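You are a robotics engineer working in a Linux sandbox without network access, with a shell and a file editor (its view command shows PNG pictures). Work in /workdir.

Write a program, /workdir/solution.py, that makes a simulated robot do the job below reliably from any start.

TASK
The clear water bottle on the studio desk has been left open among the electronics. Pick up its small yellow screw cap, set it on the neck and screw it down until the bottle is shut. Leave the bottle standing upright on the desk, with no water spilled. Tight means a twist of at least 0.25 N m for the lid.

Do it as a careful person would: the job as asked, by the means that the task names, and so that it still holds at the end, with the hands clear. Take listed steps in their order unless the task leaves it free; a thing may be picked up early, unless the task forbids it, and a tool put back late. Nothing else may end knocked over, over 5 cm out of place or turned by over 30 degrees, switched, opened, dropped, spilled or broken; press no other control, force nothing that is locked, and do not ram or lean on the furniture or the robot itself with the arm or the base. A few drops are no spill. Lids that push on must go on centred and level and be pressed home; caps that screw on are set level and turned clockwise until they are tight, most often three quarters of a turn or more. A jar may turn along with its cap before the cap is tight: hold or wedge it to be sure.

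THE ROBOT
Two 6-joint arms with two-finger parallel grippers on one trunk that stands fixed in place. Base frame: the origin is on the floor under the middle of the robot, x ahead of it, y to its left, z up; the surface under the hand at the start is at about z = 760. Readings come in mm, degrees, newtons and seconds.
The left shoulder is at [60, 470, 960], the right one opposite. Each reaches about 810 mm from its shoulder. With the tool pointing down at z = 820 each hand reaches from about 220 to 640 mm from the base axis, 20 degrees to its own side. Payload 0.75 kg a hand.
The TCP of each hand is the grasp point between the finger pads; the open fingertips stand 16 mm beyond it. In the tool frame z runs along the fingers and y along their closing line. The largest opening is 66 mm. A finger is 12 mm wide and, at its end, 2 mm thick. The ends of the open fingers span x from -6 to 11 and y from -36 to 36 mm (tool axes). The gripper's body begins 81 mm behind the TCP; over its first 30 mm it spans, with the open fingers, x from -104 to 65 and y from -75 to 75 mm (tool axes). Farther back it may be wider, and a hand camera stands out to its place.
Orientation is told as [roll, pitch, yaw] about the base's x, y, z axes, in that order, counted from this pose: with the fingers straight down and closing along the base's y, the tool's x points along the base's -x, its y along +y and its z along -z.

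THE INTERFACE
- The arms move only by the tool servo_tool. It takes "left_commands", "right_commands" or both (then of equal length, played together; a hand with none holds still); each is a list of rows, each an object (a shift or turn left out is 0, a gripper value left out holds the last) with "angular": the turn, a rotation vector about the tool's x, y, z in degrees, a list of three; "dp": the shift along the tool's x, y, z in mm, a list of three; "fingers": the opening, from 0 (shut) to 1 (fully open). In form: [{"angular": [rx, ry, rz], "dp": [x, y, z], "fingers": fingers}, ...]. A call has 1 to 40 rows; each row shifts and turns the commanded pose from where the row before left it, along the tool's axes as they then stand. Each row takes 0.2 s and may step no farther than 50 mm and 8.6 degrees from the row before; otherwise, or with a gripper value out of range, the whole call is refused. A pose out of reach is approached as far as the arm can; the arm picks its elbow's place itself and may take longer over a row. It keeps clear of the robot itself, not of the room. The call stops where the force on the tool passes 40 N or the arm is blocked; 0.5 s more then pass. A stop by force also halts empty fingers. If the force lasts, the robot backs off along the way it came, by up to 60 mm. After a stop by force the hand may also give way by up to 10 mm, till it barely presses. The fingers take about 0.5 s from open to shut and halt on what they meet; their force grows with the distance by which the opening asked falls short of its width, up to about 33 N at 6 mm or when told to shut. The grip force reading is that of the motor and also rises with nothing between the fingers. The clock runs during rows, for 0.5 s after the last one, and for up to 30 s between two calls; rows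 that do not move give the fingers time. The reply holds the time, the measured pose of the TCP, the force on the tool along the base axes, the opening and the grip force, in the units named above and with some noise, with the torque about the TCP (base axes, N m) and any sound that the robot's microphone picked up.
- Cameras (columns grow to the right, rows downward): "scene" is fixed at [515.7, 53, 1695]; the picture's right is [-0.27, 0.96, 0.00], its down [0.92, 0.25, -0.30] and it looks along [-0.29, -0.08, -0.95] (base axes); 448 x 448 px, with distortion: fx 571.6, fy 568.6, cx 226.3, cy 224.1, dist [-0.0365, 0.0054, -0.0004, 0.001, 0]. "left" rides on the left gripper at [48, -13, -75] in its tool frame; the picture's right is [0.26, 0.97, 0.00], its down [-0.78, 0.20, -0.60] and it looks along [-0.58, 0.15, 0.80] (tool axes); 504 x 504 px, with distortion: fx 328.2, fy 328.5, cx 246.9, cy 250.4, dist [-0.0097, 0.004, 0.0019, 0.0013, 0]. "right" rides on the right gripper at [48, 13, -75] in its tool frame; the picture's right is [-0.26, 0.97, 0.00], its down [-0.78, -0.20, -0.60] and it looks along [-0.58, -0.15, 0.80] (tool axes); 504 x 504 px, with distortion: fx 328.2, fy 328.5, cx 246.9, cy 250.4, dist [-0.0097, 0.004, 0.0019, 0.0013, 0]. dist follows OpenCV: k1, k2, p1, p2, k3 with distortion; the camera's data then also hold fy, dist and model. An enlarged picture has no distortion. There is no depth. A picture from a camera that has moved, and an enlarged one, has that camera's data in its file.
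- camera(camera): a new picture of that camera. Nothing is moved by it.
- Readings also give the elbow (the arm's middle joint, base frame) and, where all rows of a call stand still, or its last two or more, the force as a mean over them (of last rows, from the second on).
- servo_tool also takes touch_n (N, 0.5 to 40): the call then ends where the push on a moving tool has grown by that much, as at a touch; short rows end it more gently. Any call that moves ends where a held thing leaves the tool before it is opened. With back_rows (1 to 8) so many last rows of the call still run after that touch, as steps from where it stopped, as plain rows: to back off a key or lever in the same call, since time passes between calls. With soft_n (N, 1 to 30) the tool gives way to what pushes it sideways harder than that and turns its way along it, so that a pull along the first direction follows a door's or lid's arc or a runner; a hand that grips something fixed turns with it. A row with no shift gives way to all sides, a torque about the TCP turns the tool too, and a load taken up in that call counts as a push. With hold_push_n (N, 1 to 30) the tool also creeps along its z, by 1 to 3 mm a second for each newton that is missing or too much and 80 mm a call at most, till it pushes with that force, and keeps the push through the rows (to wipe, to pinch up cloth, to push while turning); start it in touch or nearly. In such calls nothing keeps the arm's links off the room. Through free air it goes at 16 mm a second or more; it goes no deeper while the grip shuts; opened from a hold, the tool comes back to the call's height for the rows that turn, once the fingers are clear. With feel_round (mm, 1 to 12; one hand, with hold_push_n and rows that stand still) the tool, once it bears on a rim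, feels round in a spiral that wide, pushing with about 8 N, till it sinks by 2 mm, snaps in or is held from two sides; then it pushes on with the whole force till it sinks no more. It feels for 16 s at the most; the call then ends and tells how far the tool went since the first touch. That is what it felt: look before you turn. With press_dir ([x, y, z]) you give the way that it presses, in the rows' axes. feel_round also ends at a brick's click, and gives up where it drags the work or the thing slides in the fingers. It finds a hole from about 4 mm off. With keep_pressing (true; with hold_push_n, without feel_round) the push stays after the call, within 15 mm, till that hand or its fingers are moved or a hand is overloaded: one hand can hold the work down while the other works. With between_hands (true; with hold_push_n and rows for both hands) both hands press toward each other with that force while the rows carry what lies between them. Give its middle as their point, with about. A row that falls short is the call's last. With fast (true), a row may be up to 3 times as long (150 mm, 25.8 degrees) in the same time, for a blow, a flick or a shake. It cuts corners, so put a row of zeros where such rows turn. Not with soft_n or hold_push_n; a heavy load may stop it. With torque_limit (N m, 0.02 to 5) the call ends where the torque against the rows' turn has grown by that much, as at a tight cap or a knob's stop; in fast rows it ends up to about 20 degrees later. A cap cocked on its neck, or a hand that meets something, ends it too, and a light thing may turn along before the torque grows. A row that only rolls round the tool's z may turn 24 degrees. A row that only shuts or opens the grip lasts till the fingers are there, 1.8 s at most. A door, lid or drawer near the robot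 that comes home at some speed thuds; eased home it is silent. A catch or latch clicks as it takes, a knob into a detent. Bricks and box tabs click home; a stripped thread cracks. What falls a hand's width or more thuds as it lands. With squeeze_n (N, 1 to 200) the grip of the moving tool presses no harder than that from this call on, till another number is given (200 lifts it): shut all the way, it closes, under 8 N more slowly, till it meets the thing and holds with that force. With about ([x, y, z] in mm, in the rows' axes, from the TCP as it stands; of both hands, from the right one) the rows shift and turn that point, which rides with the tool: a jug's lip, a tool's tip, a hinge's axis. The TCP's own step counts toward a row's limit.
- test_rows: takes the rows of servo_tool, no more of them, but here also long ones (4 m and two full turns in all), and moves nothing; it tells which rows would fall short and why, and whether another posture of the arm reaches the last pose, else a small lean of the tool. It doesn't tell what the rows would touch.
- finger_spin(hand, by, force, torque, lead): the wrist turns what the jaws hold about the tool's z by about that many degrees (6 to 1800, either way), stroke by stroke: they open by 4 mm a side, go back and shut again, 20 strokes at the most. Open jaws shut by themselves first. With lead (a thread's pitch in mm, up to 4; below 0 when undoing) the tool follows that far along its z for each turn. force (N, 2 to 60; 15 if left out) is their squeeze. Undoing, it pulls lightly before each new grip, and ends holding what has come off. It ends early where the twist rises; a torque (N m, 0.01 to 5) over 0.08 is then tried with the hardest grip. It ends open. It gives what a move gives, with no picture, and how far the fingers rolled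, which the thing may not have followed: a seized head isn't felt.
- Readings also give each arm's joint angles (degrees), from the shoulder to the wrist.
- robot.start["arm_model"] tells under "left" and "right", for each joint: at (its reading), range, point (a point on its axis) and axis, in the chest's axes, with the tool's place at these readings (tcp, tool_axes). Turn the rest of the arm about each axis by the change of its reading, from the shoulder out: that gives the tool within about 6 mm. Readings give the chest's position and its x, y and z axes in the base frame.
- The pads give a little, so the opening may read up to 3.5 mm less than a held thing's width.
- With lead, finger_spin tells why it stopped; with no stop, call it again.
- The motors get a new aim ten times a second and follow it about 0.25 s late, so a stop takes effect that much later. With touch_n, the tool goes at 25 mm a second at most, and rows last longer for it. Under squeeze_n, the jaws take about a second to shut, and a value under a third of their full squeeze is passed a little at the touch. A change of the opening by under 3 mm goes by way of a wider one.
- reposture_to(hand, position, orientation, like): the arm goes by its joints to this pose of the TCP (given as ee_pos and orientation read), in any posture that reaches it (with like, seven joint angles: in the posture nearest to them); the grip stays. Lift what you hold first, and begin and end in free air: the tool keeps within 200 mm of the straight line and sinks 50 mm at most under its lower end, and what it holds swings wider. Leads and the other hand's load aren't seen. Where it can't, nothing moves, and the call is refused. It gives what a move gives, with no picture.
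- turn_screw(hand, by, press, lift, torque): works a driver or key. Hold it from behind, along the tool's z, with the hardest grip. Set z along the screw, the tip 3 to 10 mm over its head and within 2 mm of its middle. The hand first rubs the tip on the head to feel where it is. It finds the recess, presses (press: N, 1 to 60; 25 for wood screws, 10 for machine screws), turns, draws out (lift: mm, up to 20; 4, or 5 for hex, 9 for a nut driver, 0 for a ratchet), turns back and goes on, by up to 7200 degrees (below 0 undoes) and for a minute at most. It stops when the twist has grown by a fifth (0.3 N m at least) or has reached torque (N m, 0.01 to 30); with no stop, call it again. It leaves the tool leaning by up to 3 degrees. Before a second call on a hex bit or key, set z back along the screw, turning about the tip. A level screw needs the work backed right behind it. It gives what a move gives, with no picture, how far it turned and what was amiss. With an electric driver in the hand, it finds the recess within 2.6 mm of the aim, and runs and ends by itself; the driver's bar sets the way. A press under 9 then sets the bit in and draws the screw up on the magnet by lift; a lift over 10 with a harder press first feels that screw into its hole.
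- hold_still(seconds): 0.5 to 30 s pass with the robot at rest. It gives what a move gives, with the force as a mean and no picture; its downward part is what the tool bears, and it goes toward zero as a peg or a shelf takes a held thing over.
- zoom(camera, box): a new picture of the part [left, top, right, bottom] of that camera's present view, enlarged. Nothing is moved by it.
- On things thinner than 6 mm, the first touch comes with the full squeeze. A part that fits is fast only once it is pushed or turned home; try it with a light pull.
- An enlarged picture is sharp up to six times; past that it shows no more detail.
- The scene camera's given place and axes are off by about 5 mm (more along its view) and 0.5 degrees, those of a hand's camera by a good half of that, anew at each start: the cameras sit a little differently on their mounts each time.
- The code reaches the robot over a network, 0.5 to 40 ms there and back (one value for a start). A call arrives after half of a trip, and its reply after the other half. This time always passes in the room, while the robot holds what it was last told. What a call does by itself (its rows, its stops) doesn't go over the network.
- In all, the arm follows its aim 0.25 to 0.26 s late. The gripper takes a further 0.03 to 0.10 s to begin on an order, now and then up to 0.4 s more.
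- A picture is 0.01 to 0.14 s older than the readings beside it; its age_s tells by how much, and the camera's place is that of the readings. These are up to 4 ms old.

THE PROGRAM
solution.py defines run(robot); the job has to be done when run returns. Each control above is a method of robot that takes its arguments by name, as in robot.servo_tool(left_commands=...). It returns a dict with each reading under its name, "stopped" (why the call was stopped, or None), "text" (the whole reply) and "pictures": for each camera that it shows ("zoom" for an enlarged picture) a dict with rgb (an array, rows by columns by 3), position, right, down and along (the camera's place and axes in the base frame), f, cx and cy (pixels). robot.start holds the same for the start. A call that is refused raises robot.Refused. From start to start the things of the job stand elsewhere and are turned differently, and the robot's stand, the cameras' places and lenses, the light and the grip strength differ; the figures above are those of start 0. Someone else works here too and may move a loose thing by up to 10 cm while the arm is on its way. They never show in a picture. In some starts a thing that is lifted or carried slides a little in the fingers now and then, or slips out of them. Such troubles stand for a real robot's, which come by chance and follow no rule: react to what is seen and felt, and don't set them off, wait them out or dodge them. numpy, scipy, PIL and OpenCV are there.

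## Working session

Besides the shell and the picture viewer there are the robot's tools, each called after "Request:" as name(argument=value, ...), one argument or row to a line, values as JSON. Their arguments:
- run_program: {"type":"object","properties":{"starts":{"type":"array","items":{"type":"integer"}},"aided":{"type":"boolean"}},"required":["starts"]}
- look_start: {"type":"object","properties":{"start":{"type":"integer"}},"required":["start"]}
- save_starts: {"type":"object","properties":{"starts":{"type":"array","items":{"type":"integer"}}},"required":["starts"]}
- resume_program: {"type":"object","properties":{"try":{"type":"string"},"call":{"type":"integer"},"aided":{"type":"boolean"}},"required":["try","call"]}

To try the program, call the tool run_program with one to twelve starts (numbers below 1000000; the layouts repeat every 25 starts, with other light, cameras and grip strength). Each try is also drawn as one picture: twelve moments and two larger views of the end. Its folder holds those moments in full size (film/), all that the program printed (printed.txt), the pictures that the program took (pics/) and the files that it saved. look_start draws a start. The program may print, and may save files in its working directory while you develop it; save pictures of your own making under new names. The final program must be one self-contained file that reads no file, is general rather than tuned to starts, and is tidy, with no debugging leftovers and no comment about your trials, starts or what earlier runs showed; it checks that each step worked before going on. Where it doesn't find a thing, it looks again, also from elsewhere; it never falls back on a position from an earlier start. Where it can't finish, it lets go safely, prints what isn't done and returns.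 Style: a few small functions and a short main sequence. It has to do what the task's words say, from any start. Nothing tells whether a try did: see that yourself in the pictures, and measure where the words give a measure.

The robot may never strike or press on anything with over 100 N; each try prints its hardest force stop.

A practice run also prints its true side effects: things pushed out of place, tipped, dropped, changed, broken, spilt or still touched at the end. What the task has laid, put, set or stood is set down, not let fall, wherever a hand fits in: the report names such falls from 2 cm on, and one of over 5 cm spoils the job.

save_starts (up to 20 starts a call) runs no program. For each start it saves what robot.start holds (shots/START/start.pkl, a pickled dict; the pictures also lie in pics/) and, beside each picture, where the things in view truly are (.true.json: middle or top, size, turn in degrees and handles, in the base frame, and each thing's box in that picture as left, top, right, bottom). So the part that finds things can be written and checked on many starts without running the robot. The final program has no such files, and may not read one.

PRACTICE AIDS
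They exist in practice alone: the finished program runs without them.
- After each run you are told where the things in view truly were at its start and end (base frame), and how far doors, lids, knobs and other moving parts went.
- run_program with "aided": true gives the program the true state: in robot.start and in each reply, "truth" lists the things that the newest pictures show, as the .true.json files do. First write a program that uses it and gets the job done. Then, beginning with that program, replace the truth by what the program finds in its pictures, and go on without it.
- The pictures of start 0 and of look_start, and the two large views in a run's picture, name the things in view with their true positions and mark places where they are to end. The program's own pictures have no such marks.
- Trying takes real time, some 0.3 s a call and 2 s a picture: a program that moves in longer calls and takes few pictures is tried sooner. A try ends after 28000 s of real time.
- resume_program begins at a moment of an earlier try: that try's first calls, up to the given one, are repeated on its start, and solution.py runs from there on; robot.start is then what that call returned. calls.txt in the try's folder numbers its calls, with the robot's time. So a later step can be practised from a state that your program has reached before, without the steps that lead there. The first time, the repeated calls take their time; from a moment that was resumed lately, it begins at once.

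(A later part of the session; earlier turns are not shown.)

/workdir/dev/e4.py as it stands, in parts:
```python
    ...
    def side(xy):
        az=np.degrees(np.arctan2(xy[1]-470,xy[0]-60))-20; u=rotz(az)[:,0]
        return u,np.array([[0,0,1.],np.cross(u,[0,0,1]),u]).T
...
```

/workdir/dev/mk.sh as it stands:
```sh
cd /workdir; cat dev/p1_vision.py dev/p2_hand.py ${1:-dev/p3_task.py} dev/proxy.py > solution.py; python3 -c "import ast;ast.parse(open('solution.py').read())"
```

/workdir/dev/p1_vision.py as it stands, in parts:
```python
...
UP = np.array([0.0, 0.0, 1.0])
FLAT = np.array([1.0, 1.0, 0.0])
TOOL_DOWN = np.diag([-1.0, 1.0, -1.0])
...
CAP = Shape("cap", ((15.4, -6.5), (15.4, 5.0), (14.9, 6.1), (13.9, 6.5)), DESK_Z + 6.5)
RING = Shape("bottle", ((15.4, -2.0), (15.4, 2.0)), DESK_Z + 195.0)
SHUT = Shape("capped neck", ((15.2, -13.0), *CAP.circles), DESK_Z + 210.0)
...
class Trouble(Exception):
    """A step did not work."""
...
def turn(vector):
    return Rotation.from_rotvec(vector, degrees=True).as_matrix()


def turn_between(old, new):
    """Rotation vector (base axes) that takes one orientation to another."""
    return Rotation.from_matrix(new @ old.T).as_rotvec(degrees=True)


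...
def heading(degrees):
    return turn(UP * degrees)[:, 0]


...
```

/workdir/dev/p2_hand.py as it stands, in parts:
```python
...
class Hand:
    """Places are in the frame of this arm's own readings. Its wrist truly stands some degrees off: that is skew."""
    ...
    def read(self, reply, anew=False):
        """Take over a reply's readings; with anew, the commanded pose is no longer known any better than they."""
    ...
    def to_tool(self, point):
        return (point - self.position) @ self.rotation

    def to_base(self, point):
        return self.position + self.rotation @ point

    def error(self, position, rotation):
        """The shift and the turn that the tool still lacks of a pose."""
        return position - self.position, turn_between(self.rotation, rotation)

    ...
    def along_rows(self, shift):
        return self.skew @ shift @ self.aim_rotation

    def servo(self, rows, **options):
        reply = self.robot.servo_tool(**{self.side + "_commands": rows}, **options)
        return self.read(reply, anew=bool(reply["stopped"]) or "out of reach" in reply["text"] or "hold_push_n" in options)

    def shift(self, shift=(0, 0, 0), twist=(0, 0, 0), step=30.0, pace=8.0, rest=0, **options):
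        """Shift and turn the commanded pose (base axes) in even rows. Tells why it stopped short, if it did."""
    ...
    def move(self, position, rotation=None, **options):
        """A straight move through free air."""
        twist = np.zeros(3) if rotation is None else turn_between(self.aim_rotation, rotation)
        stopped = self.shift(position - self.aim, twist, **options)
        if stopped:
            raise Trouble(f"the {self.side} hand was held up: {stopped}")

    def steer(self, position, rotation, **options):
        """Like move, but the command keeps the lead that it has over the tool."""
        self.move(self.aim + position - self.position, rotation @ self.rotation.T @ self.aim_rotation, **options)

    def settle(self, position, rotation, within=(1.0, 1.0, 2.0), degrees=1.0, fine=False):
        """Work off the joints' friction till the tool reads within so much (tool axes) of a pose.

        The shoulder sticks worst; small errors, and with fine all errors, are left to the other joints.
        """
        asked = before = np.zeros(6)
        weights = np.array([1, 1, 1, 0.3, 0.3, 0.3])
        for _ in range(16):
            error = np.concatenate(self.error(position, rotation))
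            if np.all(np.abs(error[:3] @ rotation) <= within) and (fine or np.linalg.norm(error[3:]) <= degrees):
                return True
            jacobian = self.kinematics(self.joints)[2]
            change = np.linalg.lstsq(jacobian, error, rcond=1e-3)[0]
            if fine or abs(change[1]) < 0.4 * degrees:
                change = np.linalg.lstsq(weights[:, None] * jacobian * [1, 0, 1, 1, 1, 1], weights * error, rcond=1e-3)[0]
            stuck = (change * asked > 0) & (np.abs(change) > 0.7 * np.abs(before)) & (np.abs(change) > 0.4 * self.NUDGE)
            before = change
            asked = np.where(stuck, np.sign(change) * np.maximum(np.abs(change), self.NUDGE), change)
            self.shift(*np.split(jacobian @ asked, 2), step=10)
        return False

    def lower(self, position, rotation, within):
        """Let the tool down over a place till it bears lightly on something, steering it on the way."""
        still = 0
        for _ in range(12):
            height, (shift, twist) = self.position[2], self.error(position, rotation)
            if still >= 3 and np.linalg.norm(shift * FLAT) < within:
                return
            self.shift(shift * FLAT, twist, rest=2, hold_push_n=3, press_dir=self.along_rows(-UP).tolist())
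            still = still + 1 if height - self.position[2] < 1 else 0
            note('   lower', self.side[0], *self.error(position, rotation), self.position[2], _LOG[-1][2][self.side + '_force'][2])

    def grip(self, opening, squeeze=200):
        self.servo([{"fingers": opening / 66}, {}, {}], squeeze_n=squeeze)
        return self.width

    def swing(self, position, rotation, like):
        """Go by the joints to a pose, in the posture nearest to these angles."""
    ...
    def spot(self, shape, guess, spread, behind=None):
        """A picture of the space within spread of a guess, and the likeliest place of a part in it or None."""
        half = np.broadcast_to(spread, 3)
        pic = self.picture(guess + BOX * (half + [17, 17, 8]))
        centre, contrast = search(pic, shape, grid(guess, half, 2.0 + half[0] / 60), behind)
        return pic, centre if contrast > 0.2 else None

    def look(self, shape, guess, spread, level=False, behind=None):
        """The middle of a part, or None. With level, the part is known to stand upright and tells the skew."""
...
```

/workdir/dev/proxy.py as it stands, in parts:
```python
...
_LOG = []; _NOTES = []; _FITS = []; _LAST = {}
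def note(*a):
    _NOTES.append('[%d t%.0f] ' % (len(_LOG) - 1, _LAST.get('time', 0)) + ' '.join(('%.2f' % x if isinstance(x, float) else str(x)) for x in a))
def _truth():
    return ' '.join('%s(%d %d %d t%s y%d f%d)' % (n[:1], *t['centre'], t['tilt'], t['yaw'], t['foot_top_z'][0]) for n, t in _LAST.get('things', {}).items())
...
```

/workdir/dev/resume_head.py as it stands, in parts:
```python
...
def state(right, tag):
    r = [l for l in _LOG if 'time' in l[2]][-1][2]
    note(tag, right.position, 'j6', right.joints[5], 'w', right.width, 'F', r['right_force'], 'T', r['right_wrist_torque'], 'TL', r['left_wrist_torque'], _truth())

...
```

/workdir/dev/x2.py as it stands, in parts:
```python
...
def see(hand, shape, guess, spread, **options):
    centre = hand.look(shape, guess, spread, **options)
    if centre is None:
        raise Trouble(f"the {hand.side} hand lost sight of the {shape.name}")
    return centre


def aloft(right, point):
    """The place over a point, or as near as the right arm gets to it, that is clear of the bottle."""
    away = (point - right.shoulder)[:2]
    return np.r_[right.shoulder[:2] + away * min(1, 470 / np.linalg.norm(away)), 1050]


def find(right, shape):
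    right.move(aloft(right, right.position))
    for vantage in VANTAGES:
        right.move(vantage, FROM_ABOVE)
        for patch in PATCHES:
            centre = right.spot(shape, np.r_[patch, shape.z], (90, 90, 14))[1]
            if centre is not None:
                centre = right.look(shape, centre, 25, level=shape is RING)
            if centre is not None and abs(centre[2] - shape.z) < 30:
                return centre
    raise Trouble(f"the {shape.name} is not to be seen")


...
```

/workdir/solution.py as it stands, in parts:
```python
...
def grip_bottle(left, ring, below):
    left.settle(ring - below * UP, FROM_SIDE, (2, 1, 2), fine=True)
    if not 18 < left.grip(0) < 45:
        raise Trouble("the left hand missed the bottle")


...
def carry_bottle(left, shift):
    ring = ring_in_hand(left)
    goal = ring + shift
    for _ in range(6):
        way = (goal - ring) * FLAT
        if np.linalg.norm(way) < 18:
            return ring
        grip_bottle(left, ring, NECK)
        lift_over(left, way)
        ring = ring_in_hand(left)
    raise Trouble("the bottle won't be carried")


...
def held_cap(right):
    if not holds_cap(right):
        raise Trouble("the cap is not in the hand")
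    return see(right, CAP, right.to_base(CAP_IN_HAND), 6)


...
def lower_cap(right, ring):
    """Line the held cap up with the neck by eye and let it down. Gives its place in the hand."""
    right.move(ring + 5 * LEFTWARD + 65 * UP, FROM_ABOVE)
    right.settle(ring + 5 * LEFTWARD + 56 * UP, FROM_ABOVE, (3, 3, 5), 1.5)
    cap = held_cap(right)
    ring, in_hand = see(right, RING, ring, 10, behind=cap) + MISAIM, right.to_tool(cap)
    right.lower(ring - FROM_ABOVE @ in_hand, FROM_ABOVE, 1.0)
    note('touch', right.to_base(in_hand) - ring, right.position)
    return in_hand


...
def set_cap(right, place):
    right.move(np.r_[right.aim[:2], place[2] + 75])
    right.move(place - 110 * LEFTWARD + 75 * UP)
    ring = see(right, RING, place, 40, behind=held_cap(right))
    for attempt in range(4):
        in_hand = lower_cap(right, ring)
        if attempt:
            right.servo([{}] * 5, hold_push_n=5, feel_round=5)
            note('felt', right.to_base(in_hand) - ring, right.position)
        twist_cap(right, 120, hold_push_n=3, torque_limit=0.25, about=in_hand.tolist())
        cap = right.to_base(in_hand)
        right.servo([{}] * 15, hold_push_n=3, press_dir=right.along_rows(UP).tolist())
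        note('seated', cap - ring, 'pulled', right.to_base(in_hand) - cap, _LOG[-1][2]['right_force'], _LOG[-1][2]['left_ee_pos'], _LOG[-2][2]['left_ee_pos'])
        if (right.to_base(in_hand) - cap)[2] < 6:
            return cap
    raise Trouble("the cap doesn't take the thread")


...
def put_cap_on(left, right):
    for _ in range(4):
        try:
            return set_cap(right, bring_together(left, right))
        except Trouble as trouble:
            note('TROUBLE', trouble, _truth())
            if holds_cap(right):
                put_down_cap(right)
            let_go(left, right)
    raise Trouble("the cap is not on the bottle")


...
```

```bash
cd /workdir; python3 - <<'E'
p='/workdir/dev/p2_hand.py'; s=open(p).read()
s=s.replace('''            note('   lower', self.side[0], *self.error(position, rotation), self.position[2], _LOG[-1][2][self.side + '_force'][2])\n''','')
s=s.replace('''    def settle(self''','''    def withdraw(self, position):
        """Go to a free place; a stop by the joints' friction doesn't end that."""
        for _ in range(3):
            if not self.shift(position - self.position, step=12):
                return

    def settle(self''')
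open(p,'w').write(s)
E
cat > dev/p3_task.py <<'E'


# ---------------------------------------------------------------- finding things

LEFTWARD = np.array([0.0, 1.0, 0.0])
FROM_ABOVE = turn(90 * UP) @ TOOL_DOWN  # the right hand, its camera looking to the left
VANTAGES = np.array([(400, -190, 1070), (330, -120, 1070), (430, -360, 1070), (350, -500, 1070)], float)
PATCHES = [(x, y) for y in (40, -120, -280, 200, -440) for x in (420, 270, 570)]


def see(hand, shape, guess, spread, **options):
    centre = hand.look(shape, guess, spread, **options)
    if centre is None:
        raise Trouble(f"the {hand.side} hand lost sight of the {shape.name}")
    return centre


def aloft(right, point):
    """The place over a point, or as near as the right arm gets to it, that is clear of the bottle."""
    away = (point - right.shoulder)[:2]
    return np.r_[right.shoulder[:2] + away * min(1, 470 / np.linalg.norm(away)), 1050]


def find(right, shape):
    """Search the desk patch by patch, from one vantage after another."""
    right.move(aloft(right, right.position))
    for vantage in VANTAGES:
        right.move(vantage, FROM_ABOVE)
        for patch in PATCHES:
            centre = right.spot(shape, np.r_[patch, shape.z], (90, 90, 14))[1]
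            if centre is not None:
                centre = right.look(shape, centre, 25, level=shape is RING)
            if centre is not None and abs(centre[2] - shape.z) < 30:
                return centre
    raise Trouble(f"the {shape.name} is not to be seen")


# ---------------------------------------------------------------- the bottle (left hand)

REACH_IN = heading(-80)
FROM_SIDE = np.column_stack([UP, np.cross(REACH_IN, UP), REACH_IN])  # the left hand, its camera on top
SIDE_JOINTS = (50, 0, 130, -30, -50, -160)
LEFT_REST = np.array([330.0, 300.0, 1090.0])
NECK, SHOULDER = 1.0, 25.0  # below the ring: where the bottle is carried, and where it is held against the twist
LIFT = 20.0


def reach_bottle(left, place):
    """Bring the open fingers round the bottle's neck."""
    left.swing(place - 130 * REACH_IN + 105 * UP, FROM_SIDE, SIDE_JOINTS)
    ring = see(left, RING, place, 60)
    for back, above, spread in ((100, 75, 25), (25, 35, 14)):
        left.move(ring - back * REACH_IN + above * UP, FROM_SIDE)
        ring = see(left, RING, ring, spread, level=True)
    left.move(ring - 7 * UP, FROM_SIDE, step=10)


def ring_at_hand(left):
    return see(left, RING, np.r_[left.position[:2], RING.z], (30, 30, 14))


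def grip_bottle(left, ring, below):
    left.settle(ring - below * UP, FROM_SIDE, (2, 1, 2), fine=True)
    if not 18 < left.grip(0) < 45:
        raise Trouble("the left hand missed the bottle")


def hangs_by(left):
    """How far the gripped bottle's ring is below the fingers."""
    ring = left.spot(RING, left.position - 10 * UP, (2, 2, 24))[1]
    note('   hangs', None if ring is None else ring - left.position, _C[0], left.position, left.width, _truth())
    return np.inf if ring is None else (left.position - ring)[2]


def lift_over(left, way):
    """Lift the gripped bottle a little, take it along this way and stand it down: at once, if it slides."""
    start, rotation = left.position + LIFT * UP, left.rotation
    left.settle(start, rotation, (4, 8, 8), 2)
    left.shift(-8 * UP)  # takes back the command's lead, or the arm would leap as it sets off
    for share in np.linspace(0, 1, 2 + int(np.linalg.norm(way) / 25))[1:]:
        if hangs_by(left) > 7 or left.shift(*left.error(start + share * way, rotation), step=8):
            break
    if left.width > 15 and hangs_by(left) < 14:  # otherwise it is on the desk already
        left.lower(left.position, rotation, 8)
    left.grip(66)


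def carry_bottle(left, shift):
    """Stand the bottle so far from where it is. Gives the place of its ring."""
    ring = ring_at_hand(left)
    goal = ring + shift
    for _ in range(10):
        way = (goal - ring) * FLAT
        if np.linalg.norm(way) < 15:
            return ring
        grip_bottle(left, ring, NECK)
        lift_over(left, way)
        ring = ring_at_hand(left)
    raise Trouble("the bottle won't be carried")


# ---------------------------------------------------------------- the cap (right hand)

CAP_IN_HAND = np.array([0.0, 0.0, 13.5])
WAITING_Y = -320.0  # where the right hand keeps out of the bottle's way
PITCH = 3.0


def holds_cap(right):
    return 26 < right.width < 34


def held_cap(right):
    if not holds_cap(right):
        raise Trouble("the cap is not in the hand")
    return see(right, CAP, right.to_base(CAP_IN_HAND), 6)


def grip_cap(right, shape, cap, rotation):
    for _ in range(3):
        right.settle(cap - rotation @ CAP_IN_HAND, rotation, (0.7, 0.8, 1), fine=True)
        cap = see(right, shape, cap, 6)
        if np.all(np.abs(right.to_tool(cap) - CAP_IN_HAND) < 1.5):
            break
    right.grip(0)


def pick_cap(right, cap):
    right.move(aloft(right, cap - 100 * LEFTWARD), FROM_ABOVE)
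    right.move(cap - 100 * LEFTWARD + 110 * UP)
    cap = see(right, CAP, cap, 40)
    for back, above, spread in ((100, 50, 12), (0, 45, 10), (0, 25, 6)):
        right.steer(cap - back * LEFTWARD + above * UP, FROM_ABOVE)
        right.settle(cap - back * LEFTWARD + above * UP, FROM_ABOVE, (2, 2, 4))
        cap = see(right, CAP, cap, spread, level=back > 0)
    right.steer(cap - FROM_ABOVE @ CAP_IN_HAND, FROM_ABOVE, step=5)
    grip_cap(right, CAP, cap, FROM_ABOVE)
    right.move(right.aim + 35 * UP, step=10)
    held_cap(right)


def put_down_cap(right):
    right.withdraw(right.position + 30 * UP)
    right.withdraw(np.r_[right.position[0], WAITING_Y, right.position[2]])
    right.withdraw(np.r_[right.position[:2], CAP.z + 45])
    right.lower(right.position, right.rotation, 8)


def twist_cap(right, by, **options):
    """Turn the held cap clockwise along its thread. Tells whether the twist stopped it."""
    down = right.aim_rotation[:, 2]
    return right.shift(by * PITCH / 360 * down, by * down, pace=5, **options)


def lower_cap(right, ring):
    """Line the held cap up with the neck by eye and let it down. Gives its place in the hand."""
    right.move(ring + 5 * LEFTWARD + 65 * UP, FROM_ABOVE)
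    right.settle(ring + 5 * LEFTWARD + 56 * UP, FROM_ABOVE, (3, 3, 5), 1.5)
    cap = held_cap(right)
    ring, in_hand = see(right, RING, ring, 10, behind=cap), right.to_tool(cap)
    right.lower(ring - FROM_ABOVE @ in_hand, FROM_ABOVE, 1.0)
    note('touch', right.to_base(in_hand) - ring, right.position)
    return in_hand


def set_cap(right, place):
    """Start the cap on the thread; a light pull tells that it has caught. Gives the cap's place."""
    right.move(np.r_[right.aim[:2], place[2] + 75])
    right.move(place - 110 * LEFTWARD + 75 * UP)
    ring = see(right, RING, place, 40, behind=held_cap(right))
    for attempt in range(4):
        in_hand = lower_cap(right, ring)
        if attempt:
            right.servo([{}] * 5, hold_push_n=5, feel_round=5)
        twist_cap(right, 120, hold_push_n=3, torque_limit=0.25, about=in_hand.tolist())
        cap = right.to_base(in_hand)
        right.servo([{}] * 15, hold_push_n=3, press_dir=right.along_rows(UP).tolist())
        note('seated', cap - ring, 'pulled', right.to_base(in_hand) - cap, right.width)
        if (right.to_base(in_hand) - cap)[2] < 6 or not holds_cap(right):
            return cap
    raise Trouble("the cap doesn't take the thread")


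def regrip(right, cap):
    """Let go of the cap on the neck, wind the wrist back and take the cap anew."""
    position, rotation = right.position, right.rotation
    right.grip(50)
    right.settle(position, rotation, (3, 3, 3), fine=True)
    back = right.joints[5] + 165
    right.shift(twist=-back * right.aim_rotation[:, 2], pace=20)
    grip_cap(right, SHUT, cap, turn(back * UP) @ rotation)


def screw_down(right, cap):
    """Run the cap down in long strokes, then nip it up in short ones. Gives the twist that it took."""
    regrip(right, cap)
    twists = []
    for _ in range(50):
        if right.joints[5] > (165 if twists else 125) or not holds_cap(right):
            regrip(right, cap)
        stopped = twist_cap(right, 4, rest=3) if twists else twist_cap(right, 40, rest=3, torque_limit=0.25)
        note('turn', right.joints[5] + 165, right.twist, right.width, right.position, _LOG[-1][2]['left_wrist_torque'][2])
        twists = twists + [right.twist] if stopped or right.twist > 0.17 else []
        if twists and (twists[-1] > 0.45 or len(twists) > 8 and np.median(twists[-5:]) > 0.33):
            return max(twists)
    raise Trouble("the cap is on the bottle, but not tight")


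# ---------------------------------------------------------------- the job

RIGHT_REACH = 505.0  # from its shoulder, with the hand over the bottle


def work_place(right, bottle, cap):
    """A place for the bottle that both arms reach. Between the bottle's x and the cap's there is desk."""
    x = np.clip(410, *sorted((bottle[0], cap[0])))
    return np.array([x, right.shoulder[1] + np.sqrt(RIGHT_REACH ** 2 - (x - right.shoulder[0]) ** 2), RING.z])


def bring_together(left, right):
    """Take the cap in the right hand, and hold the bottle at the work place with the left. Gives that place."""
    left.swing(LEFT_REST, TOOL_DOWN, left.home)
    bottle, cap = find(right, RING), find(right, CAP)
    place = work_place(right, bottle, cap)
    note('found', bottle, cap, 'work', place)
    right.move(VANTAGES[2])
    reach_bottle(left, bottle)
    if np.linalg.norm((bottle - cap)[:2]) < 155:  # no room for the right hand
        aside = (cap[1] + 175 - bottle[1]) * LEFTWARD
        carry_bottle(left, aside)
        bottle = bottle + aside
    pick_cap(right, cap)
    right.move(np.r_[place[0], WAITING_Y, right.aim[2]])
    grip_bottle(left, carry_bottle(left, place - bottle), SHOULDER)
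    return place


def let_go(left, right):
    """Open both hands and take them clear of the bottle."""
    right.grip(66)
    right.withdraw(right.position + 50 * UP)
    right.withdraw(right.position - 100 * LEFTWARD)
    right.withdraw(aloft(right, right.position))
    left.grip(66)
    if left.position[2] < 1040:
        left.withdraw(np.r_[(left.position - 130 * REACH_IN)[:2], 1060])


def put_cap_on(left, right):
    """Get the cap onto the thread, beginning afresh whenever a thing has moved or slipped."""
    for _ in range(6):
        try:
            return set_cap(right, bring_together(left, right))
        except (Trouble, right.robot.Refused) as trouble:
            note('TROUBLE', trouble, _truth())
            print(f"Starting over: {trouble}.")
            if holds_cap(right):
                put_down_cap(right)
            let_go(left, right)
    raise Trouble("the cap is not on the bottle")


def run(robot):
    left, right = Hand(robot, "left"), Hand(robot, "right")
    try:
        cap = put_cap_on(left, right)
        twist = screw_down(right, cap)
    except (Trouble, robot.Refused) as trouble:
        let_go(left, right)
        print(f"Not done: {trouble}.")
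        return
    let_go(left, right)
    right.shift(twist=turn_between(right.rotation, FROM_ABOVE))
    if right.look(SHUT, cap, 25) is None:
        print("The cap was turned tight, but the bottle is not seen standing in its place.")
    else:
        print(f"The bottle is shut and stands upright; the last twist read {twist:.2f} N m.")
E
sh dev/mk.sh
```

```text
(no output)
```

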